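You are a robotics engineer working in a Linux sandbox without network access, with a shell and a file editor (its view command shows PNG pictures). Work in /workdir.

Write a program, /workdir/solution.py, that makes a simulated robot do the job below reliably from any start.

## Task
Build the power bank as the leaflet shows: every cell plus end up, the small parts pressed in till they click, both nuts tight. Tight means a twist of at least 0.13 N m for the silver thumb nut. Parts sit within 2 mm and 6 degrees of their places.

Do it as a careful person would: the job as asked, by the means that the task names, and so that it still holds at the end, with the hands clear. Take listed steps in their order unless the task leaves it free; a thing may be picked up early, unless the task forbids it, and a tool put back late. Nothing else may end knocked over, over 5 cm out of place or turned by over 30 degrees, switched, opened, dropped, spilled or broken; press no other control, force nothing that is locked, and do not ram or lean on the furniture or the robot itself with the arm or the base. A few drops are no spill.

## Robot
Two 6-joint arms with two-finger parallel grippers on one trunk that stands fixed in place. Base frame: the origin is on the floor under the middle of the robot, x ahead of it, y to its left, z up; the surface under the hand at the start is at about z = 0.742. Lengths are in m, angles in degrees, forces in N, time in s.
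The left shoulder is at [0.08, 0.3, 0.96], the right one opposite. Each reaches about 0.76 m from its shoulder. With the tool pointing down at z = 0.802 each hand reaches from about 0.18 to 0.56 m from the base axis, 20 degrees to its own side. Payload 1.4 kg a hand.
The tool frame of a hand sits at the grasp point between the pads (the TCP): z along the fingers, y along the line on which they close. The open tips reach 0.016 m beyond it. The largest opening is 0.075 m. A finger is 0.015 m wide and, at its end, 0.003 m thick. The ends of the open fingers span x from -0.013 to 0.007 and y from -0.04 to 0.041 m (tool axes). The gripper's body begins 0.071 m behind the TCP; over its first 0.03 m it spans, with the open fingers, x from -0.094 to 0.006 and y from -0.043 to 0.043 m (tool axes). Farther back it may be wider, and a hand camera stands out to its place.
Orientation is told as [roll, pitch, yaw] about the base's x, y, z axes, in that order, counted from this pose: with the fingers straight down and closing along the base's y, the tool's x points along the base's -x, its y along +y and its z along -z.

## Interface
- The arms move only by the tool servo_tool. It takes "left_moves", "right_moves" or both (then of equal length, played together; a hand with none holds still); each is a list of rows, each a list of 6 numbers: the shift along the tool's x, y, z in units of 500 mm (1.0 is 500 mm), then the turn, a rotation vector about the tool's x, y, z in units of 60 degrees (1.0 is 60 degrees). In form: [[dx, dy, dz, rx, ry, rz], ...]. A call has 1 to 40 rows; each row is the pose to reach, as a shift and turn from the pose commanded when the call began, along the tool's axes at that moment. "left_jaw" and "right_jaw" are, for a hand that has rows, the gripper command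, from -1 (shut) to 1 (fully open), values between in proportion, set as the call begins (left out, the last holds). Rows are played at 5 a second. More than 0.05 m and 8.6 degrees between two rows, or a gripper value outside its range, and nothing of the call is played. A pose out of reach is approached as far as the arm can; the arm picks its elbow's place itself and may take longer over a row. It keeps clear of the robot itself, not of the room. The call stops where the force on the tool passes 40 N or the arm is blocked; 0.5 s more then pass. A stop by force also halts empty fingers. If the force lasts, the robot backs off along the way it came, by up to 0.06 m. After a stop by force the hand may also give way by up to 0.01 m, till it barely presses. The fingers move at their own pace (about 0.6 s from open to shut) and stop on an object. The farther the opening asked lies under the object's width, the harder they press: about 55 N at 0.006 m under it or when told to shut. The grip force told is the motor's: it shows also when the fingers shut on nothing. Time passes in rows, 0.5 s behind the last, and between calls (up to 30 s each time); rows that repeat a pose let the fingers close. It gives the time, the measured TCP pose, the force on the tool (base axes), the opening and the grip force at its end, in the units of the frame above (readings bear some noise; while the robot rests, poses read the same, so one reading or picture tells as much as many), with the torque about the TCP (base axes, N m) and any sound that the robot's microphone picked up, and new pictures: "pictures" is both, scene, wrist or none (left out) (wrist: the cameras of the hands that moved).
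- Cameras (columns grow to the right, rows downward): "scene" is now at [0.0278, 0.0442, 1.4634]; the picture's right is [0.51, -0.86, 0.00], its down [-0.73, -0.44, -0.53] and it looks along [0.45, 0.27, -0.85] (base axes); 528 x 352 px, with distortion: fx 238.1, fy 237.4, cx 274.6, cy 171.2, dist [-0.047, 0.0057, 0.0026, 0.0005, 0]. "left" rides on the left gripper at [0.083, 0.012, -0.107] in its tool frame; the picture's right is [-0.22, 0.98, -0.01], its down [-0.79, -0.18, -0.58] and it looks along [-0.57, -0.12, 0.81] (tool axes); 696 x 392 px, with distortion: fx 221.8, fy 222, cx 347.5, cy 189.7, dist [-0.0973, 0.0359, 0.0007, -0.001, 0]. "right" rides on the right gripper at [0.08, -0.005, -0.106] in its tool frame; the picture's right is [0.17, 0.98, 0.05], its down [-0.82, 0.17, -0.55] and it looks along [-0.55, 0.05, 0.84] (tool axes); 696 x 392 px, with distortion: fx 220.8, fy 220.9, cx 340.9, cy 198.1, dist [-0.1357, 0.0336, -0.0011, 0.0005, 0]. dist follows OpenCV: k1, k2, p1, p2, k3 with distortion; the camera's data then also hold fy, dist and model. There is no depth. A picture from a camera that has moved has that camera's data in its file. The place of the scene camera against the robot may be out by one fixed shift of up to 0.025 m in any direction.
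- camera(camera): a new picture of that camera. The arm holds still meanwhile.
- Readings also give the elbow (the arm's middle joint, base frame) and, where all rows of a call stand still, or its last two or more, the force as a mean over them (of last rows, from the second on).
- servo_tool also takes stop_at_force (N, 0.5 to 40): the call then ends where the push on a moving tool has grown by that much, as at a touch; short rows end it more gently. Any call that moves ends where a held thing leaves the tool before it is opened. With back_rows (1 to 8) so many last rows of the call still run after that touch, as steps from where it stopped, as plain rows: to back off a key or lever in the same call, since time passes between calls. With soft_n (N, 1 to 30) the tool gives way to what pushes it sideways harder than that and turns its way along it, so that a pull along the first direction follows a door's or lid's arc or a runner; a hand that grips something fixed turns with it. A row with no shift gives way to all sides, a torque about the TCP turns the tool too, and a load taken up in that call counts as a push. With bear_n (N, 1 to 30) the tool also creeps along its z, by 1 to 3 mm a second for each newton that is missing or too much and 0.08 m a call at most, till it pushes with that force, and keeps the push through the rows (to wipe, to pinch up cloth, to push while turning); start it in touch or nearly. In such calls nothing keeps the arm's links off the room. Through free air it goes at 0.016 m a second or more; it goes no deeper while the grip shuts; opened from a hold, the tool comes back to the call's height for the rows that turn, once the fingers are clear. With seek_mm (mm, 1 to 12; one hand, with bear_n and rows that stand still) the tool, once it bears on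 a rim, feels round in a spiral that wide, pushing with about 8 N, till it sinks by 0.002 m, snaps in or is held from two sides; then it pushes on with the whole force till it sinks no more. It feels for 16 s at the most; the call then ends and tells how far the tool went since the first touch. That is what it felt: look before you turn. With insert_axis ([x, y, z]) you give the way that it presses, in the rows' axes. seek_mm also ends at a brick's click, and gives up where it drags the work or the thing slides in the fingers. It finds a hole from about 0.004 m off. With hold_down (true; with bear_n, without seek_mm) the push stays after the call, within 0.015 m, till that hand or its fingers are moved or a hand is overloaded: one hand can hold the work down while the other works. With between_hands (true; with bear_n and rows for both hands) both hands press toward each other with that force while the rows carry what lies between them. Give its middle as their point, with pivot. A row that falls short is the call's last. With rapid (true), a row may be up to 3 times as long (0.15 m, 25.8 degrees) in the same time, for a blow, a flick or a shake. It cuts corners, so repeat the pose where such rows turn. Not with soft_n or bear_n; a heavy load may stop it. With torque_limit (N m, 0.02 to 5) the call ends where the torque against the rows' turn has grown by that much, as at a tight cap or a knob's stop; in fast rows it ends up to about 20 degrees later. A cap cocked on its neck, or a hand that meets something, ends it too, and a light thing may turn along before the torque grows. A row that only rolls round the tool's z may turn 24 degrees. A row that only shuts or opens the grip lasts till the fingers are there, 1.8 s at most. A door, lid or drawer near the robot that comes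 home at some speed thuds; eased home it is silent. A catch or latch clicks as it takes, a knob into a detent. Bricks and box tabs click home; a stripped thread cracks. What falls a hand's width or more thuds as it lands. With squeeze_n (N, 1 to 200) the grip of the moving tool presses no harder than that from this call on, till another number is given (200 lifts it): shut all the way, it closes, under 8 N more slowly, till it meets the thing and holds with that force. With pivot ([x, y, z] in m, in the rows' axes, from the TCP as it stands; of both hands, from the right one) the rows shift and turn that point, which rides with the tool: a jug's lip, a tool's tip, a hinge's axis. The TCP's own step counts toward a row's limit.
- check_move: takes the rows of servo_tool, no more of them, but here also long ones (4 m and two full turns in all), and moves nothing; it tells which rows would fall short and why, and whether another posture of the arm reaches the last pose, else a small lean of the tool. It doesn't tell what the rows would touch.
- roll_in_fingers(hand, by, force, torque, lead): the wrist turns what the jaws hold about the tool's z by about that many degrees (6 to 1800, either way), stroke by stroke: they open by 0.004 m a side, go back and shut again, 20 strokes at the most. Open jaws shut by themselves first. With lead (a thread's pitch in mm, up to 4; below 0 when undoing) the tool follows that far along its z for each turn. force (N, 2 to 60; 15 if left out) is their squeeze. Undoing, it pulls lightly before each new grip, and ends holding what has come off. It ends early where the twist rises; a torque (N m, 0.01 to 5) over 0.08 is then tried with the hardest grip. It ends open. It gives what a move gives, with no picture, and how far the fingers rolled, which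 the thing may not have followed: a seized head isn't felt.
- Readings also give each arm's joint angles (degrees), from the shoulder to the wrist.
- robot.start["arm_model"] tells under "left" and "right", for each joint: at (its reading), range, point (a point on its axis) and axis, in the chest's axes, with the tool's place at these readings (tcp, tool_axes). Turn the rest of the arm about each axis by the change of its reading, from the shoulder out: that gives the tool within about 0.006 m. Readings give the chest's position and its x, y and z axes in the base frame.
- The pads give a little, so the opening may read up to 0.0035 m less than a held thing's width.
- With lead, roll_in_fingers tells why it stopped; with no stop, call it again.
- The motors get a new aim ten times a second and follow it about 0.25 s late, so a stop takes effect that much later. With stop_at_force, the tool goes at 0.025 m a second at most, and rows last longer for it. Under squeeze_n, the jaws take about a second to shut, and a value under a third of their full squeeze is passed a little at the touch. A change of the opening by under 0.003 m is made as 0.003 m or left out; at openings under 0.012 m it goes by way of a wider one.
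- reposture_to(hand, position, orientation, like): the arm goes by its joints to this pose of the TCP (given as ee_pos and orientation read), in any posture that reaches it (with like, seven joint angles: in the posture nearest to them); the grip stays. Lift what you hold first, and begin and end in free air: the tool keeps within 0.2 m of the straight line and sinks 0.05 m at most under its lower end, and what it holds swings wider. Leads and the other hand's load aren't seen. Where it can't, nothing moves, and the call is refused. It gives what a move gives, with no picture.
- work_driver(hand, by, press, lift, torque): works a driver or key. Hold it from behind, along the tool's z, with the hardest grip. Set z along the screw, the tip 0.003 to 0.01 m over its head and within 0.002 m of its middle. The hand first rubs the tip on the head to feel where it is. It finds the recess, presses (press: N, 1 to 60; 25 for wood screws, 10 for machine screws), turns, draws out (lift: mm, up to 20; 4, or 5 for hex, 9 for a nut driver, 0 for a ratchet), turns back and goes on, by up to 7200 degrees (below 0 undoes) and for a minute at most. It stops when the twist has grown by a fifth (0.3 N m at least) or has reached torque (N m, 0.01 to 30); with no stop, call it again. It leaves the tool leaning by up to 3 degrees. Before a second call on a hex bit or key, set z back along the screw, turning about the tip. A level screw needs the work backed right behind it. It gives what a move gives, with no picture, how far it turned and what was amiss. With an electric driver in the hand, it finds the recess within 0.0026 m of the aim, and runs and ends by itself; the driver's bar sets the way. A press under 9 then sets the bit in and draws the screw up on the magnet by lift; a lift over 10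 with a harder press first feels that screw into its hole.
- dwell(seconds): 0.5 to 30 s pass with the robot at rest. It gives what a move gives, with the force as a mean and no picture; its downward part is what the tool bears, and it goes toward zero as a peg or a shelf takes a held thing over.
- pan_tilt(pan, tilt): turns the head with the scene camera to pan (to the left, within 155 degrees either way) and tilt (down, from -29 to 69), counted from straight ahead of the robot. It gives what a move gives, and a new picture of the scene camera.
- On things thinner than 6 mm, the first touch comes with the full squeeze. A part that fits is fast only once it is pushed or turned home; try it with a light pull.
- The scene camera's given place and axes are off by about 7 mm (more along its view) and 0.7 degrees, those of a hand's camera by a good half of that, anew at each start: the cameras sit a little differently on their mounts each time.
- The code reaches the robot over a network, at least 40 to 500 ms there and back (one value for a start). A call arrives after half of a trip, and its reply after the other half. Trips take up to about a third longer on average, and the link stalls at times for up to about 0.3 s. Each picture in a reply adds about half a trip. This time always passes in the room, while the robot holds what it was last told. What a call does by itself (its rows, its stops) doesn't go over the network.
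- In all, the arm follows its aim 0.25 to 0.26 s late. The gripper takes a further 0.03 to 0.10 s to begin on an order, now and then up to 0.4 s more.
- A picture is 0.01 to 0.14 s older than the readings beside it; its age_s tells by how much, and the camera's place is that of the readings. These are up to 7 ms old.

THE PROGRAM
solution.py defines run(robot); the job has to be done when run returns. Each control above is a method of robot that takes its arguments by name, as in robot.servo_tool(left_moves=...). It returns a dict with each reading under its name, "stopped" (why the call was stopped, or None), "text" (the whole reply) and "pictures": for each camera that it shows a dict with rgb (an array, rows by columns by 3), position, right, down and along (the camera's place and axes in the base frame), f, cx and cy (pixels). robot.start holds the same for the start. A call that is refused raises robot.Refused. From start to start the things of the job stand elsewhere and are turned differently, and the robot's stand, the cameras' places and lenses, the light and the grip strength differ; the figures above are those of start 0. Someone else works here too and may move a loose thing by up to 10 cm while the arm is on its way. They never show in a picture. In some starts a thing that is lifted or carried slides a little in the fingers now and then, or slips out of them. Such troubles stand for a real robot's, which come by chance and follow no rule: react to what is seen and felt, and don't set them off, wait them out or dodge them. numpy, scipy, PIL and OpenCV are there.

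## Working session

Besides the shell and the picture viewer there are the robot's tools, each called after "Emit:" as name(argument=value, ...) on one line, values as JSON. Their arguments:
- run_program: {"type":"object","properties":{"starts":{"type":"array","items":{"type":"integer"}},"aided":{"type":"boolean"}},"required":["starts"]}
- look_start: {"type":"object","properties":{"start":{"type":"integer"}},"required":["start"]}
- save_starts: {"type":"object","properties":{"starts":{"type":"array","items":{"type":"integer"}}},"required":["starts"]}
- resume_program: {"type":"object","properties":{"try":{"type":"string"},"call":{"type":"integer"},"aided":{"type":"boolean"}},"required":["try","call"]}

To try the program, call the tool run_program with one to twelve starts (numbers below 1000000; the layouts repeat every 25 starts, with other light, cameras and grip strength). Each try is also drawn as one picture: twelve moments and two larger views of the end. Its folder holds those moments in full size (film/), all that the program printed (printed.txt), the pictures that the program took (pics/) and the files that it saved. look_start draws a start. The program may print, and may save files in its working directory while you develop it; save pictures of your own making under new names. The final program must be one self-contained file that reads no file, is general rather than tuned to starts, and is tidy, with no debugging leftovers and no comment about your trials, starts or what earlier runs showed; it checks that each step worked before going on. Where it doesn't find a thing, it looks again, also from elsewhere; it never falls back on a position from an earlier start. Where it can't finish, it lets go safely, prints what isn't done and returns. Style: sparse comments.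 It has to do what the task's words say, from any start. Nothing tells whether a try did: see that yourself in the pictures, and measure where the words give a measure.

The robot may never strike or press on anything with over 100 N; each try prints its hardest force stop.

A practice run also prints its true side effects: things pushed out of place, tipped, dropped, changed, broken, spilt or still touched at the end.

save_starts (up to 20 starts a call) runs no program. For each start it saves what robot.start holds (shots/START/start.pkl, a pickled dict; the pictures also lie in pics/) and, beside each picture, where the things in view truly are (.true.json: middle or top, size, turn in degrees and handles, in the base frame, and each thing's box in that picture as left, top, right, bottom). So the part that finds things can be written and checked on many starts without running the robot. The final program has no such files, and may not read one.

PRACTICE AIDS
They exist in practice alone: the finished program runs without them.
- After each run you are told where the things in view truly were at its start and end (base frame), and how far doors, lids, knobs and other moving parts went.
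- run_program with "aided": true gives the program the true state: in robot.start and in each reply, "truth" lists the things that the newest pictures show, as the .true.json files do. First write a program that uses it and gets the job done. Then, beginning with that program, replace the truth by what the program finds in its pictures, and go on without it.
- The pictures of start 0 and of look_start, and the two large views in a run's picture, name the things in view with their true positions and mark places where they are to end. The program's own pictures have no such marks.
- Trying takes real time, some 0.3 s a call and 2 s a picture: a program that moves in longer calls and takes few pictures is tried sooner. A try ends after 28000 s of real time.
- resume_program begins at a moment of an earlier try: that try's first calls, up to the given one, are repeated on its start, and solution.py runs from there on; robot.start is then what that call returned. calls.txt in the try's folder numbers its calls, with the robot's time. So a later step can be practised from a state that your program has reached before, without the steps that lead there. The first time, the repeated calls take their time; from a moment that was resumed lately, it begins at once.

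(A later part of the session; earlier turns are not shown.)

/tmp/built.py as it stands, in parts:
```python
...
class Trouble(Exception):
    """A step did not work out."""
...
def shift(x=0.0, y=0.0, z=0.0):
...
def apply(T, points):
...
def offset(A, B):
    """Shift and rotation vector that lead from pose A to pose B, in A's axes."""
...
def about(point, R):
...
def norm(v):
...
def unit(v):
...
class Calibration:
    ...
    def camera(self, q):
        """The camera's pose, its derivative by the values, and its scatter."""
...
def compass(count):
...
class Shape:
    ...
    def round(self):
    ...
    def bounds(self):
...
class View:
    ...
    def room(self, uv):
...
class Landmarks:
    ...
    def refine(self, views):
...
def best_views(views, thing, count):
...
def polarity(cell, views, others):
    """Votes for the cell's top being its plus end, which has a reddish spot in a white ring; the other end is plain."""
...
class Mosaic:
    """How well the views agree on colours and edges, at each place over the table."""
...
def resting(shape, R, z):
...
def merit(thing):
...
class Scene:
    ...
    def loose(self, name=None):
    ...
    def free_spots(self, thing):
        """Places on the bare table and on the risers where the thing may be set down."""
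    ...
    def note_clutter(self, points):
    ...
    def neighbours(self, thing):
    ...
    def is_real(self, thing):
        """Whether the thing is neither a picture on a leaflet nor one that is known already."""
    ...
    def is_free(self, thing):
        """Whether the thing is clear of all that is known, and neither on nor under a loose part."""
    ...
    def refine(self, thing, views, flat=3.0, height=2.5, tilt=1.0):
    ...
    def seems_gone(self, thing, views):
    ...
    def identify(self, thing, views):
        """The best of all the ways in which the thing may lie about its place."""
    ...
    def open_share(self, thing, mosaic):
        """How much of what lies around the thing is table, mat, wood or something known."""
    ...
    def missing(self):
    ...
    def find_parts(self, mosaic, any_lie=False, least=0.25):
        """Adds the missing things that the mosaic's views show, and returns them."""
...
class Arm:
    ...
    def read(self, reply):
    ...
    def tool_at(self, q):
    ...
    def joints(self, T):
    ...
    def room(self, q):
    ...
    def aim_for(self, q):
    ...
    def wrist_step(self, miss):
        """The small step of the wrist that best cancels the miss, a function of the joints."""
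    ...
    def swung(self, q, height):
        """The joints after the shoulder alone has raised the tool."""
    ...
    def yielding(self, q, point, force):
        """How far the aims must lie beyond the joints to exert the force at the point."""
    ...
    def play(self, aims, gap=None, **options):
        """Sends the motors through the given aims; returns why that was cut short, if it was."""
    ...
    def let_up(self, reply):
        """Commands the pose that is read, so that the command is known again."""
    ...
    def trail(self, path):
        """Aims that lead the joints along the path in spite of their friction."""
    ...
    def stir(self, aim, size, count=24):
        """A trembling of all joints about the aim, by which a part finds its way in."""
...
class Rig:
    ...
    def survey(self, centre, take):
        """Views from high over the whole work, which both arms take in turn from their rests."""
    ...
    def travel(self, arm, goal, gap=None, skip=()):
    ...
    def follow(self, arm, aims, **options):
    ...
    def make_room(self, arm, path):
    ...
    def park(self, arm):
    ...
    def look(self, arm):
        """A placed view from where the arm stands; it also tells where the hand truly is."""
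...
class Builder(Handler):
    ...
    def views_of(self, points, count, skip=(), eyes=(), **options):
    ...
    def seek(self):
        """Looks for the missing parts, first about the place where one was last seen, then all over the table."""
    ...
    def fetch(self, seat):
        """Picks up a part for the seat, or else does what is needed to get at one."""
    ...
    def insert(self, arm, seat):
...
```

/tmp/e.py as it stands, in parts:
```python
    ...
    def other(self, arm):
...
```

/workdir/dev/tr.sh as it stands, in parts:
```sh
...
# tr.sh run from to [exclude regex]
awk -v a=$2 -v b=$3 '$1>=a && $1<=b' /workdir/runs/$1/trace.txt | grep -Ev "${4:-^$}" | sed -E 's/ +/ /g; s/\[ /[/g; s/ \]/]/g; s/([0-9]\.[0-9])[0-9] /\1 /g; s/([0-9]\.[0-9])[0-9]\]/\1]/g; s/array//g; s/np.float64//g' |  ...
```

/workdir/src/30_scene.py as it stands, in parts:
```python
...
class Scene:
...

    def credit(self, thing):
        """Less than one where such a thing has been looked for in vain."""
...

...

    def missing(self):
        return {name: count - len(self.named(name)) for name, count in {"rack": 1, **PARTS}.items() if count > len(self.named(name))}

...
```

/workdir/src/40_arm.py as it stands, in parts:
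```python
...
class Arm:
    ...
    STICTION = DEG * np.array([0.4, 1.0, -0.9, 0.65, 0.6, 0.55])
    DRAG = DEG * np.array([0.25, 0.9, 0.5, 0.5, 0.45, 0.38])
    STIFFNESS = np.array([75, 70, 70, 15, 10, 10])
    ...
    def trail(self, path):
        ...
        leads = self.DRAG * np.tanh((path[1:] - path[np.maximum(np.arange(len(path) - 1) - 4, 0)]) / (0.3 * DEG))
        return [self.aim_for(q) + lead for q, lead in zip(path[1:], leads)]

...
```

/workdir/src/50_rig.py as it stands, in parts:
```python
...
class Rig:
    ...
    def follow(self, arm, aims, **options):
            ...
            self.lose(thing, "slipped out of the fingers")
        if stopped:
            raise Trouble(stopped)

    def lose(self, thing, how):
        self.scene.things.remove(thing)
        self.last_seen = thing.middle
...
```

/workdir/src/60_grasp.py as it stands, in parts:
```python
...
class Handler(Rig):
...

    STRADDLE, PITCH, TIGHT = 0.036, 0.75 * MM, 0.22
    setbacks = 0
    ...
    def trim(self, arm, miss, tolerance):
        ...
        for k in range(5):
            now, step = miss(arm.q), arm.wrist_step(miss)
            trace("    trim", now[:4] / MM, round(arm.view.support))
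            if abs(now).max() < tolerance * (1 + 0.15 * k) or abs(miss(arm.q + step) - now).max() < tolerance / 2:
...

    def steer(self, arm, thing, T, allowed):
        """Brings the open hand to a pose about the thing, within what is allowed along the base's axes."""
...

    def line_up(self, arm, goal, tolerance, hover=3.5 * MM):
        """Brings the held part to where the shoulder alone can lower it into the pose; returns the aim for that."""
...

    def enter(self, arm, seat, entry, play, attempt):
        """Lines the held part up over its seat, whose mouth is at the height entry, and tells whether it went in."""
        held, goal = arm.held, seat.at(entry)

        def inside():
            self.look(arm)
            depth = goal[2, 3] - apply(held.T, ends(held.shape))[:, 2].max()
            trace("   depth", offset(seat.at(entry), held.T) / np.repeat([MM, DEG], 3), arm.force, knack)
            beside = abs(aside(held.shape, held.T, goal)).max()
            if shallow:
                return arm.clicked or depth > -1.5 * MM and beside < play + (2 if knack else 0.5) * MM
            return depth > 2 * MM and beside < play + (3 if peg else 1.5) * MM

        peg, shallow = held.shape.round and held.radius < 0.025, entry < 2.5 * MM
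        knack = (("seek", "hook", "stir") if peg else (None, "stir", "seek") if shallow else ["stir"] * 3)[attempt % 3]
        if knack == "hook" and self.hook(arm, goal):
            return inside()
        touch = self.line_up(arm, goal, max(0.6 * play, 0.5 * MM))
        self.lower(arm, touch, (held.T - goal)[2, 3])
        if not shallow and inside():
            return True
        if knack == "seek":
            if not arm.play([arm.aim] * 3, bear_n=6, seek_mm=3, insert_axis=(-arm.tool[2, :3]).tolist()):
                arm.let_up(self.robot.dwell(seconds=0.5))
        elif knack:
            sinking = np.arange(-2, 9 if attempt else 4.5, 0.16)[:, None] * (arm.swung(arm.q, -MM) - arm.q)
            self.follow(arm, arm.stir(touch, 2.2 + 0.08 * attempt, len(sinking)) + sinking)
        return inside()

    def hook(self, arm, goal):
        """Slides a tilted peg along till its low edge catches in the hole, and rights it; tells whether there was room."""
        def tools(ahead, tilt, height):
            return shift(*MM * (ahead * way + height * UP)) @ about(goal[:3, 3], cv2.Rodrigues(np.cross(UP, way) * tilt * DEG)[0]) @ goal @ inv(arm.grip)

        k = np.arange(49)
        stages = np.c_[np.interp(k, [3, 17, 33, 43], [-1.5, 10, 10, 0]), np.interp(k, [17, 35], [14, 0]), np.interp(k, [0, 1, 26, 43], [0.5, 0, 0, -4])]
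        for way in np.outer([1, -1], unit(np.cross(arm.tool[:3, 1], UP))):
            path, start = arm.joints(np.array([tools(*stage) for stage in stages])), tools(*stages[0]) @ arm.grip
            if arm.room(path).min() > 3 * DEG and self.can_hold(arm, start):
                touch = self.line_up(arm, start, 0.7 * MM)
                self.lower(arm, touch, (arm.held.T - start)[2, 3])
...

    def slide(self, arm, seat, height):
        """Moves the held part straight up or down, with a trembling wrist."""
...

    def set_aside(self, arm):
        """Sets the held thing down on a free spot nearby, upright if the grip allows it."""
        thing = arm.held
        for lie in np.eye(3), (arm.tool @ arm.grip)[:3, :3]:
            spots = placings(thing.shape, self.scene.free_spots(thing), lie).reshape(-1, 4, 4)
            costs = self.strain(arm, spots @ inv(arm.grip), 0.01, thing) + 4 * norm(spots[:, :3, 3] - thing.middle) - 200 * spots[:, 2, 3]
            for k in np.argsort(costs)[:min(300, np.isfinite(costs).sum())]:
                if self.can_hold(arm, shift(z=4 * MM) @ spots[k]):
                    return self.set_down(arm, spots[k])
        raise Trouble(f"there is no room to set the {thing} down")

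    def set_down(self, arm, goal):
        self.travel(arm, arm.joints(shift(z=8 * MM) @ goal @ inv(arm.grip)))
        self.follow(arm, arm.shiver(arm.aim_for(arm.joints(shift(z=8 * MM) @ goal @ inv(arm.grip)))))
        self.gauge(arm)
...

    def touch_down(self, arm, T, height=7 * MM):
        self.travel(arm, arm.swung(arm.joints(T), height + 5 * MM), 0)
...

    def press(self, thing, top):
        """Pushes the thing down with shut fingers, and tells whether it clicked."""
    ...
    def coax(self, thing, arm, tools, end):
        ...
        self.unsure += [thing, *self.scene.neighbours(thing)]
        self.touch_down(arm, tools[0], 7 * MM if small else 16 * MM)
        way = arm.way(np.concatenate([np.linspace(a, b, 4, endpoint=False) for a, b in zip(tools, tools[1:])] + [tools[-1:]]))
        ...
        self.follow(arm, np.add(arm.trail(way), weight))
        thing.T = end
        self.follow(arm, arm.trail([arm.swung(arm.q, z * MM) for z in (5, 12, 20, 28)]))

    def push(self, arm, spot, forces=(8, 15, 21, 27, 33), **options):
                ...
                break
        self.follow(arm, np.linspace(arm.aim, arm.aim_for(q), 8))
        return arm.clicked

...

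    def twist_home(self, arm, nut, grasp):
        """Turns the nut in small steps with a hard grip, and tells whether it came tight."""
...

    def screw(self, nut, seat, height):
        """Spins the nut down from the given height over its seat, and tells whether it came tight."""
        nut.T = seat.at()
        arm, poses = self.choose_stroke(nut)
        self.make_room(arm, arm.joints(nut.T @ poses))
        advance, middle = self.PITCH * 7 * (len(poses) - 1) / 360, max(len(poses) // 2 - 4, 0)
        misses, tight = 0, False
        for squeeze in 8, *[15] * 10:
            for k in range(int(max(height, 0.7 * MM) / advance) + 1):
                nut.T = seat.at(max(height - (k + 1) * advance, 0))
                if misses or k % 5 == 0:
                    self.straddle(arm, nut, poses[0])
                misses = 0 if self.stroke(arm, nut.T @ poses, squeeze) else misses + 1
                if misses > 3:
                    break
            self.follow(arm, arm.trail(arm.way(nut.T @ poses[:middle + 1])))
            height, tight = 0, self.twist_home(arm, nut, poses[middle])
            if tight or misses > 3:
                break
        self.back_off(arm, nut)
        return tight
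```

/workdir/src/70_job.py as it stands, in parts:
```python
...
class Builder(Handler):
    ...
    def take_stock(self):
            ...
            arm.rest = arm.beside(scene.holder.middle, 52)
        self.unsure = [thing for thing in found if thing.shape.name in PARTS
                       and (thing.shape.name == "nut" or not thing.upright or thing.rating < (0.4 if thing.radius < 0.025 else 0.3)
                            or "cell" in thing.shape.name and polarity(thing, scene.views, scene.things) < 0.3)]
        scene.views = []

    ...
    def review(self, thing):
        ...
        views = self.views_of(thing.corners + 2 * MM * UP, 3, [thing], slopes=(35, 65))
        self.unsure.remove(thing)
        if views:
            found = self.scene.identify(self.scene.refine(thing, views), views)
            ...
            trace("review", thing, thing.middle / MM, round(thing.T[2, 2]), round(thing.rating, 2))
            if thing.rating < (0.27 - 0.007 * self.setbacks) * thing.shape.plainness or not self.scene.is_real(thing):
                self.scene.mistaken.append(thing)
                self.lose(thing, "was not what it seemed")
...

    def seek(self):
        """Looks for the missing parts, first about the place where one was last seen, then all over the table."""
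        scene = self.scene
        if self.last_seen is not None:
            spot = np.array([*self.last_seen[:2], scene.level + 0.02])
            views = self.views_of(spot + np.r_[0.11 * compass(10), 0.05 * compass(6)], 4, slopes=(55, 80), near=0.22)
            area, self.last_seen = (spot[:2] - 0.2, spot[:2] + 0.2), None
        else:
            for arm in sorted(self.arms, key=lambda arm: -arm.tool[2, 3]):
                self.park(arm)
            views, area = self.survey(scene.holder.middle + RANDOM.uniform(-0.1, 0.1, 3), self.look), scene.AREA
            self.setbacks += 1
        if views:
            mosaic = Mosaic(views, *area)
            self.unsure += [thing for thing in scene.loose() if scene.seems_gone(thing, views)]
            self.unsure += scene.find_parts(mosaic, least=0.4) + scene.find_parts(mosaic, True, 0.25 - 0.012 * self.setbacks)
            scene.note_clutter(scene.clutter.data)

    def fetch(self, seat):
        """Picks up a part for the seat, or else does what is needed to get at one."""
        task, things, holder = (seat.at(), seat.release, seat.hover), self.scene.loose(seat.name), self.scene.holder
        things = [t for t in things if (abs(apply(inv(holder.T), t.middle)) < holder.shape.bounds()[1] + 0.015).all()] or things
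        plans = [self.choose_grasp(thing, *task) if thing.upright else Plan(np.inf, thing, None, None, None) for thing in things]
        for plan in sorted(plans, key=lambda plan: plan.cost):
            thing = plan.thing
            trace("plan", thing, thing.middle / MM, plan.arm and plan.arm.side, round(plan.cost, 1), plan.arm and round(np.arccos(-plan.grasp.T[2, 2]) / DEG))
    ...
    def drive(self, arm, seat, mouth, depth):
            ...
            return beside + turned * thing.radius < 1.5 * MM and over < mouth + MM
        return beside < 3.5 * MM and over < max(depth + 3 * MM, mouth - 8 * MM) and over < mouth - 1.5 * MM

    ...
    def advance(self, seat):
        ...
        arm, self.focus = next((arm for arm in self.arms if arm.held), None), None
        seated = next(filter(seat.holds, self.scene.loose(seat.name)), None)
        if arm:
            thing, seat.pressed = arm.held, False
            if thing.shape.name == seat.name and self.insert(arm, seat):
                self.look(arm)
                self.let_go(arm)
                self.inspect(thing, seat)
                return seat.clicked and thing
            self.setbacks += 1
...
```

```bash
cd /workdir && sed -n '/def pick/,/self.confirm(arm, thing, near/p;/def straddle/,/def stroke/p' /tmp/src048/60_grasp.py; sed -n '/^class Thing/,/def __repr__/p' src/*.py | head -50; W=160 dev/tr.sh 049_start216 985 1012 'trim'; W=220 dev/tr.sh 049_start209 132 150 'trim|miss'; python dev/ks.py '(5,)' 049 | grep 221
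```

```text
    def pick(self, plan):
        _, thing, arm, grasp, _ = plan
        above = self.rise(arm, arm.joints(thing.T @ grasp.approach), arm.hand(grasp.opening), [thing])
        self.travel(arm, above[min(3, len(above) - 1)], grasp.opening)
        self.focus = thing
        self.confirm(arm, thing)
        T = thing.T @ grasp.approach
        allowed = MM * np.array([1.5, 1.5, 1.5 if T[2, 3] > self.scene.level + 0.05 and thing.radius > 0.03 else 0.6])
        self.settle(arm, arm.joints(T), lambda: (abs(arm.tool - T)[:3, 3] / allowed).max())
        self.confirm(arm, thing, near=True)
    def straddle(self, arm, nut, grasp):
        T = nut.T @ grasp
        if norm(offset(arm.tool, T) / np.repeat([6 * MM, 20 * DEG], 3)) > 1:
            self.travel(arm, arm.swung(arm.joints(T), 0.018), self.STRADDLE)
            self.look(arm)
        self.settle(arm, arm.joints(T), lambda: norm((arm.tool - T)[:3, 3]) / (1.5 * MM))

    def stroke(self, arm, tools, squeeze):
class Thing:
    def __init__(self, shape, T, rating=1.0):
        self.shape, self.T, self.cov, self.rating, self.reviewed = shape, T, None, rating, False

    def __repr__(self):
987 inspect charge board [0.3 0.5 -0.5 -0.5 -1.2 0.8] [38, 35, 29] 0.3 0
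987 ADV 9 charge board t 2417 cpu 173
987 ADV 10 lamp chip t 2417 cpu 173
987 plan lamp chip [349.2 -339.7 734.6] right 2.0 20
991 seen [10.1 -5.3 0.3] 0.4 0.3 77
991 TROUBLE the lamp chip has moved 
991 ADV 10 lamp chip t 2432 cpu 174
999 lies lamp chip [(0, 75, 133), (0, 75, 133), (0, 75, 133), (180, 32, 9), (0, 75, 133), (0, 75, 133), (0, 75, 133)]
999 review lamp chip [361.9 -346.3 728.9] 1 0.75
999 ADV 10 lamp chip t 2464 cpu 177
999 plan lamp chip [361.9 -346.3 728.9] right 2.5 15
1002 seen [-0.5 0.3 0.1] 0.6 0.9 28
1004 miss [-8.7 -0.8 2.5] 5.2 26
1006 miss [-8.4 -0.9 2.2] 4.5 28
1008 miss [-8.0 -0.9 2.0] 4.1 28
1010 miss [-7.7 -0.8 1.9] 3.9 30
1012 miss [-7.1 -0.9 1.5] 3.4 27
135 depth [-0.7 0.8 -3.1 0.5 0.3 -0.0] [-3.2 -2.4 -0.1] stir
138 gauge [-0.7 -0.3 0.0 -0.6 0.8 -0.0] [52, 43] 0.8 (([-0.01, 0.15, -0.0]), 0.85, [62, 44], (0.21))
139 STOP None , approached as far as the arm can: row 2 (row 2: the arm would meet the other arm; short by 0.009 m and 1.0 degrees)
140 TROUBLE the right arm fell short 
140 ADV 1 pink cell t 347 cpu 69
142 gauge [-0.7 2.8 0.1 0.7 1. 0.3] [51, 42] 0.8 (([-0.17, -0.01, 0.0]), 0.86, [40, 26], (0.21))
142 gauge [-0.0 0.2 -0.0 0.2 -0.1 -0.0] [49, 41] 0.7 (([-0. , 0.02, 0.0]), 0.87, [36, 26], (0.21))
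143 STOP None , approached as far as the arm can: row 3 (row 3: the arm would meet the other arm; short by 0.0 m and 2.0 degrees)
143 TROUBLE the right arm fell short 
143 ADV 1 pink cell t 349 cpu 70
145 gauge [0.9 1.6 1.1 1.2 -1.3 -0.3] [46, 39] 0.9 (([0.34, 0.13, -0.2]), 0.86, [24, 25], (0.21))
145 gauge [-0.1 -0.3 0.3 -0.5 -0.0 0.3] [45, 42] 0.8 (([0. , 0.02, 0.]), 0.87, [24, 23], (0.21))
148 STOP None , approached as far as the arm can: row 1 (row 1: the arm would meet the other arm; short by 0.005 m and 1.0 degrees)
149 TROUBLE the right arm fell short 
149 ADV 1 pink cell t 356 cpu 71
049.221 5 G st st st st st st st st st st D17.2 st D20.4 st st st st st D8.2 G st st st D10.4 st D10.8 st D8.3 st D7.2
```

```bash
cd /workdir && dev/r <<'E'
t=Try('049.216');b=t.state(987);c=b.scene.loose('lamp chip')[0]
print([(n,(t.where(x)/MM).round(1)) for n in (40,991,999,1002,1012,1020) for x in t.truth('chip',n-2,n)],b.scene.level)
ims=[]
for n in t.pics(988,1010):
    v=t.view(b,n);a=next(a for a in b.arms if a.side==v.side);ex=a.calibration.camera(v.q)[0]
    print(n,v.side,round(v.support),(v.eye-c.middle)/MM,'surprise',(offset(ex,v.T)/np.repeat([MM,DEG],3)).round(1))
    ims.append(crop(v,c.middle,.08,200))
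out(ims)
E
python dev/tt.py 049_start221 cell 330 560 9 | cut -c1-200 | head -3; W=130 dev/tr.sh 049_start221 300 480 'trim|miss|ADV' | head -30
```

```text
[(40, array([ 350.7, -335.9,  735.7])), (991, array([ 363.6, -343.1,  728.8])), (999, array([ 363.6, -343.1,  728.8])), (1002, array([ 363.6, -343.1,  728.8])), (1012, array([ 365.6, -342.1,  728.8])), (1020, array([ 368.6, -342.2,  728.8]))] 0.7215762361361926
991 right 77 [-42.08  20.85 155.66] surprise [ 1.7  0.9  1.5 -0.2  0.2 -0.2]
993 right 56 [-78.06  13.2   92.93] surprise [ 1.  -1.4  0.2  0.2 -0.   0.2]
995 right 19 [97.19 48.19 85.35] surprise [-0.1 -0.5  0.2  0.2 -0.2  0.2]
999 right 49 [  12.22 -106.58   80.75] surprise [ 0.2 -0.1  0.6 -0.   0.2 -0.1]
1002 right 28 [-99.16  11.41 108.39] surprise [ 0.7 -1.   1.1 -0.1 -0.   0.2]
1004 right 26 [-101.1    10.75   97.76] surprise [ 0.9 -0.9  0.8 -0.1  0.   0.1]
1006 right 28 [-100.43   11.53   97.88] surprise [ 0.1 -0.2  0.8 -0.2 -0.1  0.1]
1008 right 28 [-99.83  11.83  97.9 ] surprise [-0.1 -0.4  0.6 -0.1 -0.1  0.1]
1010 right 30 [-99.74  12.46  97.43] surprise [-0.4 -0.3  0.5 -0.1 -0.2  0. ]
367 [462 165 811 z776 T5 y46] 429 [452 169 813 z778 T10 y42] 456 [458 169 808 z774 T2 y43] 463 [400 224 856 z822 T29 y136] 464 [440 263 813 z778 T4 y-102] 465 [437 262 788 z753 T4 y-103] 470 [441 263 
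305 gauge [-2.2 -4.6 0.3 -3.9 1.8 0.3] [60] 0.7 (([0.05, 0. , 0.1]), 0.67, [47, 84], (0.34))
309 depth [0.4 -0.0 -1.7 0.2 -0.2 0.1] [-0.6 0.7 2.] stir
312 depth [1.7 0.1 -1.8 0.1 -0.4 0.0] [-0.9 1.3 -0.3] stir
315 gauge [0.4 0.6 0.8 0.7 -0.5 0.2] [58, 49] 0.7 (([-0.07, -0.09, -0.0]), 0.66, [47, 89], (0.34))
319 depth [2.3 -1.5 -5.5 -0.1 -0.9 0.2] [0. -1.3 0.2] stir
324 gauge [0.7 0.8 0.2 0.7 -0.6 0.0] [48, 40] 0.8 (([-0.05, 0.39, -0.3]), 0.64, [46, 94], (0.37))
330 depth [-0.8 -0.3 -0.8 0.1 0.2 0.0] [-0.5 0.4 1.1] stir
333 depth [-0.2 -0.9 1.3 0.2 -0. 0.1] [-1.2 1.8 0.] stir
336 gauge [-0.2 -0.5 -0.4 -0.5 0.2 0.0] [50, 42] 0.8 (([-0.11, -0.15, 0.1]), 0.66, [40, 91], (0.37))
350 depth [0.1 0.2 -1.5 -0.0 -0.2 -0.0] [-2.2 1.7 2.5] stir
354 depth [-3.0 -6.2 -3.5 -1.1 0.3 0.5] [0.7 0. -1.2] stir
360 gauge [3.8 2.9 0.6 2.7 -3.3 -0.5] [47, 38] 0.8 (([-0.08, 0.01, 0.1]), 0.69, [35, 47], (0.26))
366 depth [-0.4 -0.9 -1.3 -0.1 -0.0 -0.0] [1.3 -0.2 1.2] stir
370 depth [-3.4 -1.2 -1.3 -0.6 0.1 -0.1] [0.2 -1.4 1.3] stir
373 gauge [2.0 1.0 -0.3 0.9 -1.7 0.5] [50, 42] 0.8 (([0.19, -0.04, 0.0]), 0.69, [37, 47], (0.26))
381 depth [-0.4 -0.3 -2.1 -0.4 0.0 -0.2] [-2.6 2.6 1.3] stir
384 press 5 [-1.7 1. 4.7] 
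385 press 10 [-0.5 0.7 10.4] 
390 gauge [-2.0 1.3 0.6 1.2 1.6 0.1] [55, 52] 0.8 (([0.02, 0.21, -0.1]), 0.69, [26, 68], (0.39))
390 driven 5.5 17.2 2.7
396 gauge [3.7 1.7 -0.5 1.4 -3.1 1.5] [44, 35] 0.8 (([0.06, -0.13, 0.0]), 0.65, [35, 38], (0.34))
404 depth [1.5 -0.6 -2.0 0.0 -0.5 0.1] [-3.8 3.1 2.1] stir
407 press 5 [-0.9 0.2 4.3] 
408 press 10 [-0.7 0.3 9.6] 
413 gauge [-5.2 -5.2 4. -4.1 4.0 0.2] [47, 39] 0.8 (([0.01, 0.19, -0.0]), 0.62, [35, 40], (0.38))
413 driven 8.7 20.4 6.1
416 gauge [0.2 0.5 -2.6 0.0 0.2 0.1] [51, 42] 0.7 (([0.13, 0.06, -0.0]), 0.57, [37, 93], (0.38))
428 depth [-1.1 -0.1 -0.9 -0.2 0.2 0.] [0. -0.1 2.6] stir
432 depth [-3.9 -1.8 -1.2 -0.7 0.4 -0.3] [1.5 -1.3 1.8] stir
438 gauge [6.5 8.2 1.1 7.4 -5.7 -1.1] [32, 34] 0.8 (([-0.04, -0.21, 0.]), 0.59, [31, 38], (0.28))
```

View /workdir/v/a.png

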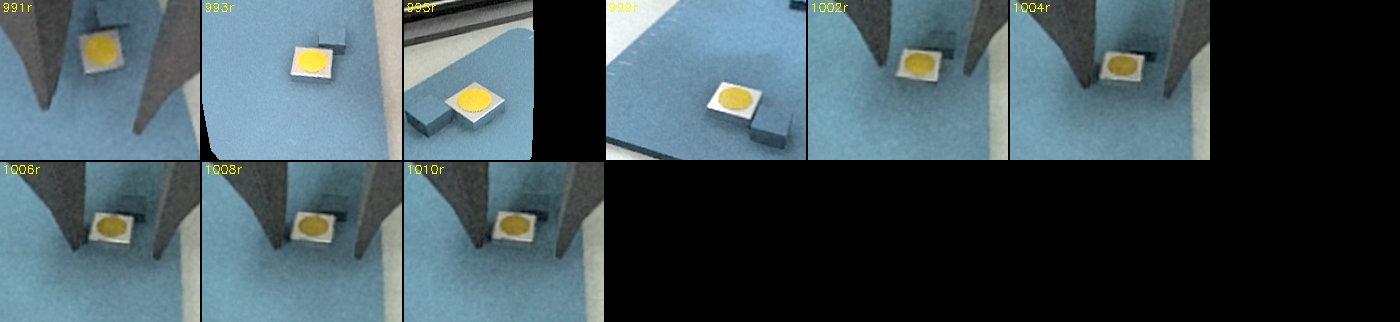

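```bash
cd /workdir && cat dev/ed.py | head -30; python - <<'E'
import sys;sys.path.insert(0,'dev')
from ed import *
# --- steering
span('    def steer(self, arm, thing, T, allowed):','    def line_up(','''    def descend(self, arm, T, height=7 * MM, tolerance=1.2 * MM):
        """Takes aim from above, and lets the shoulder alone sink till the tool is at the pose or rests on something."""
        def landing():
            return arm.swung(arm.q, (T - arm.tool)[2, 3])

        self.settle(arm, arm.swung(arm.joints(T), height), lambda: norm((arm.tool_at(landing()) - T)[:2, 3]) / tolerance)
        touch, lead = arm.aim + landing() - arm.q, 0.35 * DEG
        while lead < 1.4 * DEG and (arm.tool - T)[2, 3] > 0.6 * MM:
            self.follow(arm, np.linspace(arm.aim, touch + lead * SHOULDER_ONLY, 3 if lead > 0.4 * DEG else 7))
            lead += np.clip((landing() - arm.q)[1], 0.1 * DEG, 0.3 * DEG)

    def steer(self, arm, thing, T, allowed):
        """Brings the open hand to a pose about the thing, within what is allowed along the base's axes."""
        def miss():
            return (abs(arm.tool - T)[:3, 3] / allowed).max()

        self.settle(arm, arm.joints(T), miss, 3)
        if miss() > 1.5:
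            self.descend(arm, T)
            trace("   sunk", (arm.tool - T)[:3, 3] / MM)
        if abs(arm.tool - T)[:3, 3].max() > (5 + 0.5 * self.setbacks) * MM:
            self.back_off(arm, thing)
            self.unsure += self.scene.neighbours(thing)
            raise Trouble(f"the hand does not get to the {thing}")

''')
span('    def touch_down(','    def press(','''    def touch_down(self, arm, T, height=7 * MM, tolerance=1.2 * MM):
        self.travel(arm, arm.swung(arm.joints(T), height + 5 * MM), 0)
        self.look(arm)
        self.descend(arm, T, height, tolerance)

''')
sub('self.touch_down(arm, tools[0], 7 * MM if small else 16 * MM)','self.touch_down(arm, tools[0], 12 * MM if small else 18 * MM, 1.8 * MM)')
sub('''            now, step = miss(arm.q), arm.wrist_step(miss)
''','''            now, step = miss(arm.q), arm.wrist_step(miss)
''')
# --- entering
span('    def enter(self','    def slide(','''    def enter(self, arm, seat, entry, play, attempt):
        """Lines the held part up over its seat, whose mouth is at the height entry, and tells whether it went in."""
        def inside(least=2 * MM):
            self.look(arm)
            depth = goal[2, 3] - apply(held.T, ends(held.shape))[:, 2].max()
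            trace("   depth", offset(seat.at(entry), held.T) / np.repeat([MM, DEG], 3), arm.force, knack)
            beside = abs(aside(held.shape, held.T, goal)).max()
            if shallow:
                return arm.clicked or depth > -1.5 * MM and beside < (3.5 if knack == "hook" else 2) * MM
            return depth > least and beside < play + (3 if peg else 1.5) * MM

        held, goal, nut = arm.held, seat.at(entry), seat.name == "nut"
        peg, shallow = held.shape.round and held.radius < 0.025, entry < 2.5 * MM
        knack = "hook" if (shallow or peg) and not nut and attempt % 3 != 1 else "seek" if peg else "stir"
        if knack == "hook" and self.hook(arm, seat.at(0.4 * entry) if shallow else goal):
            return inside()
        touch = self.line_up(arm, goal, max(0.6 * play, 0.5 * MM))
        self.lower(arm, touch, (held.T - goal)[2, 3])
        if not shallow and inside():
            return True
        sinking = np.arange(-2, 9 if attempt or peg else 4.5, 0.16)[:, None] * (arm.swung(arm.q, -MM) - arm.q)
        self.follow(arm, arm.stir(touch, 2.2 + 0.08 * attempt, len(sinking)) + sinking)
        if peg and not inside() and not arm.play([arm.aim] * 3, bear_n=6, seek_mm=3, insert_axis=(-arm.tool[2, :3]).tolist()):
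            arm.let_up(self.robot.dwell(seconds=0.5))
        # A nut sinks so little onto its stud that the cameras may not see it.
        return inside((1.2 - 0.8 * attempt) * MM) if nut else inside()

    def hook(self, arm, goal):
        """Slides the tilted part along till its lowest point catches in the seat, and rights it; tells whether there was room."""
        def tool(back, tilt):
            turn = about(apply(goal, corner), cv2.Rodrigues(np.cross(UP, way) * tilt * slope)[0])
            return shift(*-3.5 * MM * back * way) @ turn @ goal @ inv(arm.grip)

        shape, k = arm.held.shape, np.arange(49)
        half = shape.bounds()[1] * [1, 1, 0]
        if shape.round:
            slope, ways = 14 * DEG, np.outer([1, -1], unit(np.cross(arm.tool[:3, 1], UP))) @ goal[:3, :3]
        else:
            slope, ways = min(2.2 * MM / half[:2].min(), 11 * DEG), compass(8)[1::2]
        for way in RANDOM.permutation(ways):
            corner, way = half * (way if shape.round else np.sign(way)), goal[:3, :3] @ way
            tools = np.array([tool(*stage) for stage in zip(np.interp(k, [3, 12], [1, 0]), np.interp(k, [19, 37], [1, 0]))])
            path, start = arm.joints(tools), tools[0] @ arm.grip
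            if arm.room(path).min() > 3 * DEG and self.can_hold(arm, shift(z=2.5 * MM) @ start):
                touch = self.line_up(arm, start, 0.7 * MM)
                self.lower(arm, touch, (arm.held.T - start)[2, 3])
                forces = np.outer(np.interp(k, [3, 17, 35, 45], [0, 2.6, 2.6, 0.6]), way) - np.outer(np.interp(k, [30, 42], [2.3, 4.5]), UP)
                aims = [q - path[0] + arm.yielding(q, apply(goal, corner), force) for q, force in zip(path, forces)]
                self.follow(arm, arm.stir(touch, 1.3, 48) + aims[1:])
                return True
        return False

''')
sub(' and over < max(depth + 3 * MM, mouth - 8 * MM) and over < mouth - 1.5 * MM',' and over < max(depth + 3.5 * MM, mouth - 8 * MM)')
# --- pushing ends with some weight left on the part
sub('''        self.follow(arm, np.linspace(arm.aim, arm.aim_for(q), 8))
''','''        self.follow(arm, np.linspace(arm.aim, arm.aim_for(q) + arm.yielding(q, spot, -2.0 * arm.clicked * UP), 8))
''')
# --- setting aside
span('    def set_aside(','    def set_down(','''    def set_aside(self, arm):
        """Sets the held thing down on a free spot nearby, upright if the grip allows it."""
        thing = arm.held
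        for lift, lie in itertools.product((0, 8 * MM, 20 * MM), (np.eye(3), (arm.tool @ arm.grip)[:3, :3])):
            spots = placings(thing.shape, self.scene.free_spots(thing), lie).reshape(-1, 4, 4)
            costs = self.strain(arm, shift(z=lift) @ spots @ inv(arm.grip), 0.01, thing)
            costs += 4 * norm(spots[:, :3, 3] - thing.middle) - 200 * spots[:, 2, 3] * (not lift)
            for k in np.argsort(costs)[:min(300, np.isfinite(costs).sum())]:
                if self.can_hold(arm, shift(z=4 * MM + lift) @ spots[k]):
                    self.unsure.append(thing)
                    return self.set_down(arm, spots[k])
        raise Trouble(f"there is no room to set the {thing} down")

''')
# --- nuts
span('    def twist_home(','    def screw(','''    def twist_home(self, arm, nut, grasp, angle):
        """Turns the nut in small steps with a hard grip, by the angle at most, and returns the twist that it took."""
        def twist(step):
            turned.append(turned[-1] + step)
            self.follow(arm, [aim + arm.way(about(nut.middle, rot(2, -turned[-1])) @ start)] * 3)
            return (arm.torque + np.cross(arm.tool[:3, 3] - nut.middle, arm.force))[2]

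        def taken():
            return max(np.mean(twists[-3:]) - 0.035, np.mean(twists[-6:]), twists[-1] - 0.2) - friction

        self.straddle(arm, nut, grasp)
        start, aim, turned = arm.tool, arm.aim - arm.q, [0]
        friction = np.mean([twist(2.5 * DEG) for _ in range(4)][1:])
        twists = [friction] * 6
        self.follow(arm, [arm.aim] * 7, gap=0, squeeze_n=60)
        gripped = lambda: abs(arm.gap / nut.shape.scale - 19) < 3
        while gripped() and turned[-1] < angle and taken() < self.TIGHT:
            twists.append(twist(DEG * (2.5 if len(twists) < 8 or twists[-1] > friction + 0.12 else 5)))
        trace("  twist", round(friction, 2), np.round((np.array(twists[4:]) - friction) * 100), round(arm.gap / MM))
        result = taken() if gripped() else 0.05
        self.follow(arm, [arm.aim_for(arm.q)] * 2)
        self.follow(arm, [arm.aim] * 4, gap=self.STRADDLE)
        return result

''')
s=open('src/60_grasp.py').read();i=s.index('    def screw(')
s=s[:i]+'''    def screw(self, nut, seat, height):
        """Spins the nut down from the given height over its seat, and tells whether it came tight."""
        nut.T, twist = seat.at(), 0.0
        arm, poses = self.choose_stroke(nut)
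        self.make_room(arm, arm.joints(nut.T @ poses))
        advance = self.PITCH * 7 * (len(poses) - 1) / 360
        for squeeze in 8, *[12] * 9:
            misses = 0
            for k in range(int(max(height, 0.7 * MM) / advance) + 1 if twist < 0.04 else 0):
                left = max(height - (k + 1) * advance, 0)
                nut.T = seat.at(left)
                if misses or k % 5 == 0:
                    self.straddle(arm, nut, poses[0])
                misses = 0 if self.stroke(arm, nut.T @ poses, squeeze) else misses + 1
                if misses > (3 if left > 1.5 * MM else 0):
                    break
            first = RANDOM.integers(len(poses) // 2)
            nut.T, height = seat.at(), 0
            twist = self.twist_home(arm, nut, poses[first], 7 * DEG * (len(poses) - 1 - first))
            if twist >= self.TIGHT or misses > 3:
                break
        self.back_off(arm, nut)
        return twist >= self.TIGHT
'''
open('src/60_grasp.py','w').write(s)
sub('0.036, 0.75 * MM, 0.22','0.034, 0.75 * MM, 0.185')
E
grep -n "last_seen\|reviewed" src/*.py dev/go.py
```

```text
import glob
def sub(a,b,n=1):
    hits=[f for f in sorted(glob.glob('/workdir/src/*.py')) if a in open(f).read()]
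    c=sum(open(f).read().count(a) for f in hits)
    if c!=n and n: print('!! FOUND',c,'of',a[:70].replace('\n','|'));return
    for f in hits: s=open(f).read();open(f,'w').write(s.replace(a,b))
def span(a,b,new):
    """replaces from a up to (not including) b"""
    hits=[f for f in sorted(glob.glob('/workdir/src/*.py')) if a in open(f).read()]
    if len(hits)!=1 or open(hits[0]).read().count(a)!=1: print('!! SPAN',hits,a[:60]);return
    s=open(hits[0]).read();i=s.index(a);j=s.index(b,i+1) if b else len(s);open(hits[0],'w').write(s[:i]+new+s[j:])
src/05_shape.py:218:        self.shape, self.T, self.cov, self.rating, self.reviewed = shape, T, None, rating, False
src/50_rig.py:17:        self.last_seen, self.unsure, self.focus = None, [], None
src/50_rig.py:162:        self.last_seen = thing.middle
src/60_grasp.py:210:        searches = 0 if near or thing.reviewed and placed else 1 if thing.reviewed else 2
src/60_grasp.py:219:        if rating < 0.15 * thing.shape.plainness and not near and not thing.reviewed:
src/60_grasp.py:224:        thing.reviewed = False
src/70_job.py:94:            thing.reviewed = thing.rating > (0.37 - 0.03 * self.setbacks) * thing.shape.plainness and self.setbacks > 0
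src/70_job.py:110:        if self.last_seen is not None:
src/70_job.py:111:            spot = np.array([*self.last_seen[:2], scene.level + 0.02])
src/70_job.py:113:            area, self.last_seen = (spot[:2] - 0.2, spot[:2] + 0.2), None
src/70_job.py:276:        elif self.last_seen is not None or not self.scene.loose(seat.name):
```

```bash
cd /workdir && python - <<'E'
import sys;sys.path.insert(0,'dev')
from ed import *
sub('''            self.follow(arm, [aim + arm.way(about(nut.middle, rot(2, -turned[-1])) @ start)] * 3)
''','''            self.follow(arm, arm.trail([arm.way(about(nut.middle, rot(2, -turned[-1])) @ start)] * 3))
''')
sub('start, aim, turned = arm.tool, arm.aim - arm.q, [0]','start, turned = arm.tool, [0]')
sub('''        gripped = lambda: abs(arm.gap / nut.shape.scale - 19) < 3
''','')
sub('''        def taken():
''','''        def gripped():
            return abs(arm.gap / nut.shape.scale - 18.8) < 3

        def taken():
''')
sub('DRAG = DEG * np.array([0.25, 0.9, 0.5, 0.5, 0.45, 0.38])','DRAG = DEG * np.array([0.25, 0.8, 0.52, 0.47, 0.46, 0.42])')
sub('return [self.aim_for(q) + lead for q, lead in zip(path[1:], leads)]','return [self.aim_for(q) - self.bias / 2 + lead for q, lead in zip(path[1:], leads)]')
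# --- leads for seeking
sub('''        self.shape, self.T, self.cov, self.rating, self.reviewed = shape, T, None, rating, False
''','''        self.shape, self.T, self.cov, self.rating = shape, T, None, rating
        self.reviewed, self.dubious, self.origin = False, False, None
''')
sub('self.last_seen, self.unsure, self.focus = None, [], None','self.lost, self.leads, self.unsure, self.focus, self.in_the_way = [], [], [], None, None')
sub('''        self.last_seen = thing.middle
''','''        if not thing.dubious:
            self.leads += [(thing.shape.name, place) for place in (thing.middle, thing.origin) if place is not None]
''')
sub('''        if stopped:
            raise Trouble(stopped)
''','''        if stopped:
            if "fell short" in stopped:
                self.in_the_way = arm if arm.partner.held else arm.partner
            raise Trouble(stopped)
''')
span('    def seek(self):','    def fetch(','''    def seek(self):
        """Looks for the missing parts, in turn about the places where they were last seen and all over the table."""
        scene = self.scene
        if self.leads:
            self.lost.append(self.leads.pop(0))
            spot = np.array([*self.lost[-1][1][:2], scene.level + 0.02])
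            views = self.views_of(spot + np.r_[0.11 * compass(10), 0.05 * compass(6)], 4, slopes=(55, 80), near=0.22)
            area = spot[:2] - 0.2, spot[:2] + 0.2
        else:
            for arm in sorted(self.arms, key=lambda arm: -arm.tool[2, 3]):
                self.park(arm)
            views, area = self.survey(scene.holder.middle + RANDOM.uniform(-0.1, 0.1, 3), self.look), scene.AREA
            self.setbacks, self.leads = self.setbacks + 1, list(dict(self.lost).items())
        if views:
            mosaic = Mosaic(views, *area)
            self.unsure += [thing for thing in scene.loose() if scene.seems_gone(thing, views)]
            self.suspect(scene.find_parts(mosaic, least=0.4) + scene.find_parts(mosaic, True, 0.25 - 0.012 * self.setbacks))
            scene.note_clutter(scene.clutter.data)

    def suspect(self, things):
        self.unsure += things
        for thing in things:
            thing.dubious = True

''')
sub('''        self.unsure = [thing for thing in found if thing.shape.name in PARTS
                       and (thing.shape.name == "nut" or not thing.upright or thing.rating < (0.4 if thing.radius < 0.025 else 0.3)
                            or "cell" in thing.shape.name and polarity(thing, scene.views, scene.things) < 0.3)]
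''','''        self.suspect([thing for thing in found if thing.shape.name in PARTS
                      and (thing.shape.name == "nut" or not thing.upright or thing.rating < (0.4 if thing.radius < 0.025 else 0.3)
                           or "cell" in thing.shape.name and polarity(thing, scene.views, scene.things) < 0.3)])
''')
sub('''        self.unsure.remove(thing)
''','''        self.unsure = [other for other in self.unsure if other is not thing]
''')
sub('''            if thing.rating < (0.27 - 0.007 * self.setbacks) * thing.shape.plainness or not self.scene.is_real(thing):
''','''            least = max((0.27 - 0.007 * self.setbacks) * thing.shape.plainness, (0.31 - 0.012 * self.setbacks) * (thing.shape.plainness < 1))
            if thing.rating * self.scene.nearness(thing) < least or not self.scene.is_real(thing):
''')
sub('''            thing.reviewed = thing.rating >''','''            thing.dubious &= thing.rating < 0.38
            thing.reviewed = thing.rating >''')
sub('''        elif self.last_seen is not None or not self.scene.loose(seat.name):
''','''        elif self.leads or not self.scene.loose(seat.name):
''')
sub('''        seated = next(filter(seat.holds, self.scene.loose(seat.name)), None)
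        if arm:
''','''        seated = next(filter(seat.holds, self.scene.loose(seat.name)), None)
        self.unsure = [thing for thing in self.unsure if thing in self.scene.loose()]
        self.leads = [lead for lead in self.leads if lead[0] in self.scene.missing() or self.unsure]
        if self.in_the_way:
            idle, self.in_the_way = self.in_the_way, None
            self.park(idle)
        elif arm:
''')
sub('''        thing.T = end
''','''        thing.origin, thing.T = thing.middle, end
''')
# --- detection
span('    def credit(self','    def missing(','''    def nearness(self, thing):
        """Less than one for a pale thing far from the work, where much else looks like it."""
        return np.interp(norm(thing.middle - self.holder.middle), (0.38, 0.55), (1, 0.5 if thing.shape.plainness < 1 else 0.9))

    def credit(self, thing):
        """Less than one where such a thing is unlikely, or has been looked for in vain."""
        in_vain = sum(other.shape is thing.shape and norm(other.middle - thing.middle) < 0.02 for other in self.mistaken)
        return self.nearness(thing) * 0.85 ** in_vain

    def candidates(self, mosaic, name, wanted, any_lie):
        shape, tops = self.shapes[name], [round((thing.corners[:, 2].max() - self.level) / MM) for thing in self.stack]
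        lifts = [11.5] if name in ON_RISERS else [0] if name in ("rack", "sleeve") else [1, 5]
        rests = [resting(shape, R, self.level + lift * MM) for R in shape.lies[:4 if any_lie else 1]
                 for lift in ({*lifts, 1, 6, 18, tops[0], max(tops)} if any_lie else lifts)]
        trials = [t for t in mosaic.candidates(shape, rests, 160) if norm(t.middle - self.holder.middle) < 0.65 and self.is_free(t)]
        trials.sort(key=lambda thing: -thing.rating * self.credit(thing))
        scores, found = [thing.rating * self.credit(thing) for thing in trials[:60 if name == "nut" else 12]], []
        for thing, score in zip(trials, scores):
            trust, views = min(score / min(scores[:wanted]) + 0.2 + (name == "nut"), 1), best_views(mosaic.views, thing, 7)
            if len(views) > 1 and trust > 0.7:
                self.refine(thing, views, 3 + 50 * thing.radius, 4 if any_lie else 2.5)
                found.append((thing, trust * self.credit(thing) * min(self.open_share(thing, mosaic) + 0.15, 1)))
            if name == "nut" and sum(merit(thing) * trust > 0.42 for thing, trust in found) > wanted - (len(found) > 11):
                break
        found.sort(key=lambda item: -merit(item[0]) * item[1])
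        for thing, trust in found[:wanted + 1]:
            if any_lie or thing.radius < 0.025:
                thing = self.identify(thing, best_views(mosaic.views, thing, 7))
            thing.rating *= trust
            yield thing

''')
E
grep -n "plainness" src/05_shape.py; grep -n "unsure" src/*.py | cut -c1-150; cat /tmp/smoke.py
cat > dev/det.py <<'E'
from rv import *
import time
for run in sys.argv[1:]:
    try: t=Try(run);b=t.state(0);t.X
    except Exception as e: print(run,'skip');continue
    sc=b.scene;vs=t.views(b,0,t.marks[0]);m=Mosaic(vs,*sc.AREA);t0=time.time()
    sc.things=[x for x in sc.things if x.shape.name not in('nut','port block')];o=[]
    env.trace=lambda *a:a[0]=='found' and o.append([x[1] for x in a[1]])
    f=sc.find_parts(m)+sc.find_parts(m,any_lie=True)
    tr={k:[t.where(x) for x in t.truth(k[:4].strip(),0,t.marks[0])] for k in('nut','port block')}
    print(run,[(x.shape.name[:4],round(x.rating,2),round(min([norm(x.middle-p) for p in tr.get(x.shape.name,[])]+[1])/MM)) for x in f],o,round(time.time()-t0),flush=True)
E
(python dev/det.py 049.200 049.219 049.206 047.101 047.102 047.103 049.204 049.205 047.107 047.108 049.209 047.110 048.200 > /tmp/det1 2>&1 &) ; timeout 500 python dev/det.py 048.211 049.212 048.213 048.214 046.15 049.216 048.217 049.218 049.221 048.222 049.223 049.224 048.219 > /tmp/det2 2>&1; sleep 10; cat /tmp/det1 /tmp/det2 | sed 's/np.float64//g'
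```

```text
21:        self.name, self.scale, self.plainness = name, MM, 1.0
212:    nut.plainness, dome.plainness, port.plainness = 0.7, 0.85, 0.85
src/50_rig.py:17:        self.lost, self.leads, self.unsure, self.focus, self.in_the_way = [], [], [], None, None
src/60_grasp.py:222:            self.unsure.append(thing)
src/60_grasp.py:306:            self.unsure += self.scene.neighbours(thing)
src/60_grasp.py:403:                    self.unsure.append(thing)
src/60_grasp.py:510:        self.unsure += [thing, *self.scene.neighbours(thing)]
src/70_job.py:86:        self.unsure = [other for other in self.unsure if other is not thing]
src/70_job.py:124:            self.unsure += [thing for thing in scene.loose() if scene.seems_gone(thing, views)]
src/70_job.py:129:        self.unsure += things
src/70_job.py:165:            self.unsure.append(thing)
src/70_job.py:175:            self.unsure.append(plan.thing)
src/70_job.py:273:        self.unsure = [thing for thing in self.unsure if thing in self.scene.loose()]
src/70_job.py:274:        self.leads = [lead for lead in self.leads if lead[0] in self.scene.missing() or self.unsure]
src/70_job.py:287:        elif self.unsure:
src/70_job.py:288:            self.review(self.unsure[0])
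from rv import *
import fake
def mk(run,call):
    r=fake.Fake();t=Try(run);b=state(f'{t.dir}/st/{max(m for m in t.marks if m<=call)}.pkl',r);r.bind(b);b.__class__=Builder;b.setbacks=0
    b.confirm=lambda *a,**k:None;b.gauge=lambda *a,**k:None
    return r,b
loud('plan','coax','make way','miss','trim','gap','twist','shunt')
r,b=mk('048.206',933)
try: b.fetch(Seat(STEPS[13],b.scene))
except Trouble as e: print('T',e)
r,b=mk('048.204',470)
try: b.fetch(Seat(STEPS[7],b.scene))
except Trouble as e: print('T',e)
r,b=mk('048.217',950);s=Seat(STEPS[14],b.scene);n=next(filter(s.holds,b.scene.loose('nut')));loud('twist','stroke');r.width=.018
a,p=b.choose_stroke(n);print(a.side,len(p),(a.joints(n.T@p)[:,2]/DEG).round())
loud('x');print(b.screw(n,s,.002),r.n)
049.200 [('port', (0.4), 1), ('nut', (0.55), 1), ('nut', (0.53), 0)] [[40, 20], [55, 53, 21]] 16
049.219 [('port', (0.35), 1), ('nut', (0.41), 1), ('nut', (0.37), 0)] [[35, 29], [41, 37, 20]] 22
049.206 [('port', (0.57), 1), ('nut', (0.46), 0), ('nut', (0.37), 299)] [[57, 23], [46, 33, 29]] 23
047.101 [('port', (0.52), 0), ('nut', (0.51), 0), ('nut', (0.39), 1)] [[52, 31], [51, 39, 21]] 21
047.102 [('port', (0.38), 1), ('nut', (0.65), 1), ('nut', (0.49), 1)] [[38, 23], [65, 49, 27]] 16
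047.103 [('port', (0.54), 1), ('nut', (0.5), 0), ('nut', (0.38), 1)] [[54, 20], [50, 38, 19]] 22
049.204 [('port', (0.5), 1), ('nut', (0.67), 1), ('nut', (0.53), 1)] [[50, 34], [67, 53, 16]] 14
049.205 [('port', (0.52), 0), ('nut', (0.5), 1), ('nut', (0.47), 0)] [[52, 19], [50, 47, 29]] 16
047.107 [('port', (0.55), 1), ('nut', (0.51), 1), ('nut', (0.45), 1)] [[55, 20], [51, 45, 13]] 16
047.108 [('port', (0.55), 0), ('nut', (0.56), 0), ('nut', (0.49), 1)] [[55, 20], [56, 49, 25]] 16
049.209 [('port', (0.5), 1), ('nut', (0.55), 1), ('nut', (0.48), 1)] [[50, 23], [55, 48, 19]] 17
047.110 [('port', (0.54), 1), ('nut', (0.52), 2), ('nut', (0.39), 3)] [[54, 18], [52, 39, 19]] 24
048.200 [('port', (0.38), 1), ('nut', (0.58), 1), ('nut', (0.53), 0)] [[38, 24], [58, 53, 18]] 17
048.211 [('port', (0.43), 1), ('nut', (0.51), 1), ('nut', (0.34), 2)] [[43, 22], [51, 34, 20]] 21
049.212 [('port', (0.51), 1), ('nut', (0.56), 3), ('nut', (0.31), 3)] [[51, 27], [56, 31, 26]] 21
048.213 [('port', (0.49), 2), ('nut', (0.64), 1), ('nut', (0.53), 1)] [[49, 21], [64, 53, 25]] 16
048.214 [('port', (0.57), 1), ('nut', (0.52), 1), ('nut', (0.49), 1)] [[57, 36], [52, 49, 21]] 15
046.15 [('port', (0.64), 1), ('nut', (0.4), 1), ('nut', (0.32), 2)] [[64, 22], [40, 32, 30]] 23
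049.216 [('port', (0.44), 3), ('nut', (0.41), 4), ('nut', (0.4), 2)] [[44, 15], [41, 40, 23]] 21
048.217 [('port', (0.36), 1), ('nut', (0.46), 1), ('nut', (0.41), 309)] [[36, 21], [46, 41, 40]] 22
049.218 [('port', (0.47), 1), ('nut', (0.6), 1), ('nut', (0.49), 0)] [[47, 20], [60, 49, 31]] 15
049.221 [('port', (0.64), 0), ('nut', (0.57), 1), ('nut', (0.53), 0)] [[64, 13], [57, 53, 13]] 16
048.222 [('port', (0.55), 0), ('nut', (0.47), 3), ('nut', (0.49), 1)] [[55, 38], [47, 45, 32]] 24
049.223 [('port', (0.6), 1), ('nut', (0.52), 1), ('nut', (0.45), 3)] [[60, 25], [52, 45, 33]] 17
049.224 [('port', (0.54), 1), ('nut', (0.5), 1), ('nut', (0.43), 0)] [[54, 23], [50, 43, 15]] 17
048.219 [('port', (0.4), 1), ('nut', (0.4), 0), ('nut', (0.39), 223)] [[40, 27], [40, 35, 35]] 24
```

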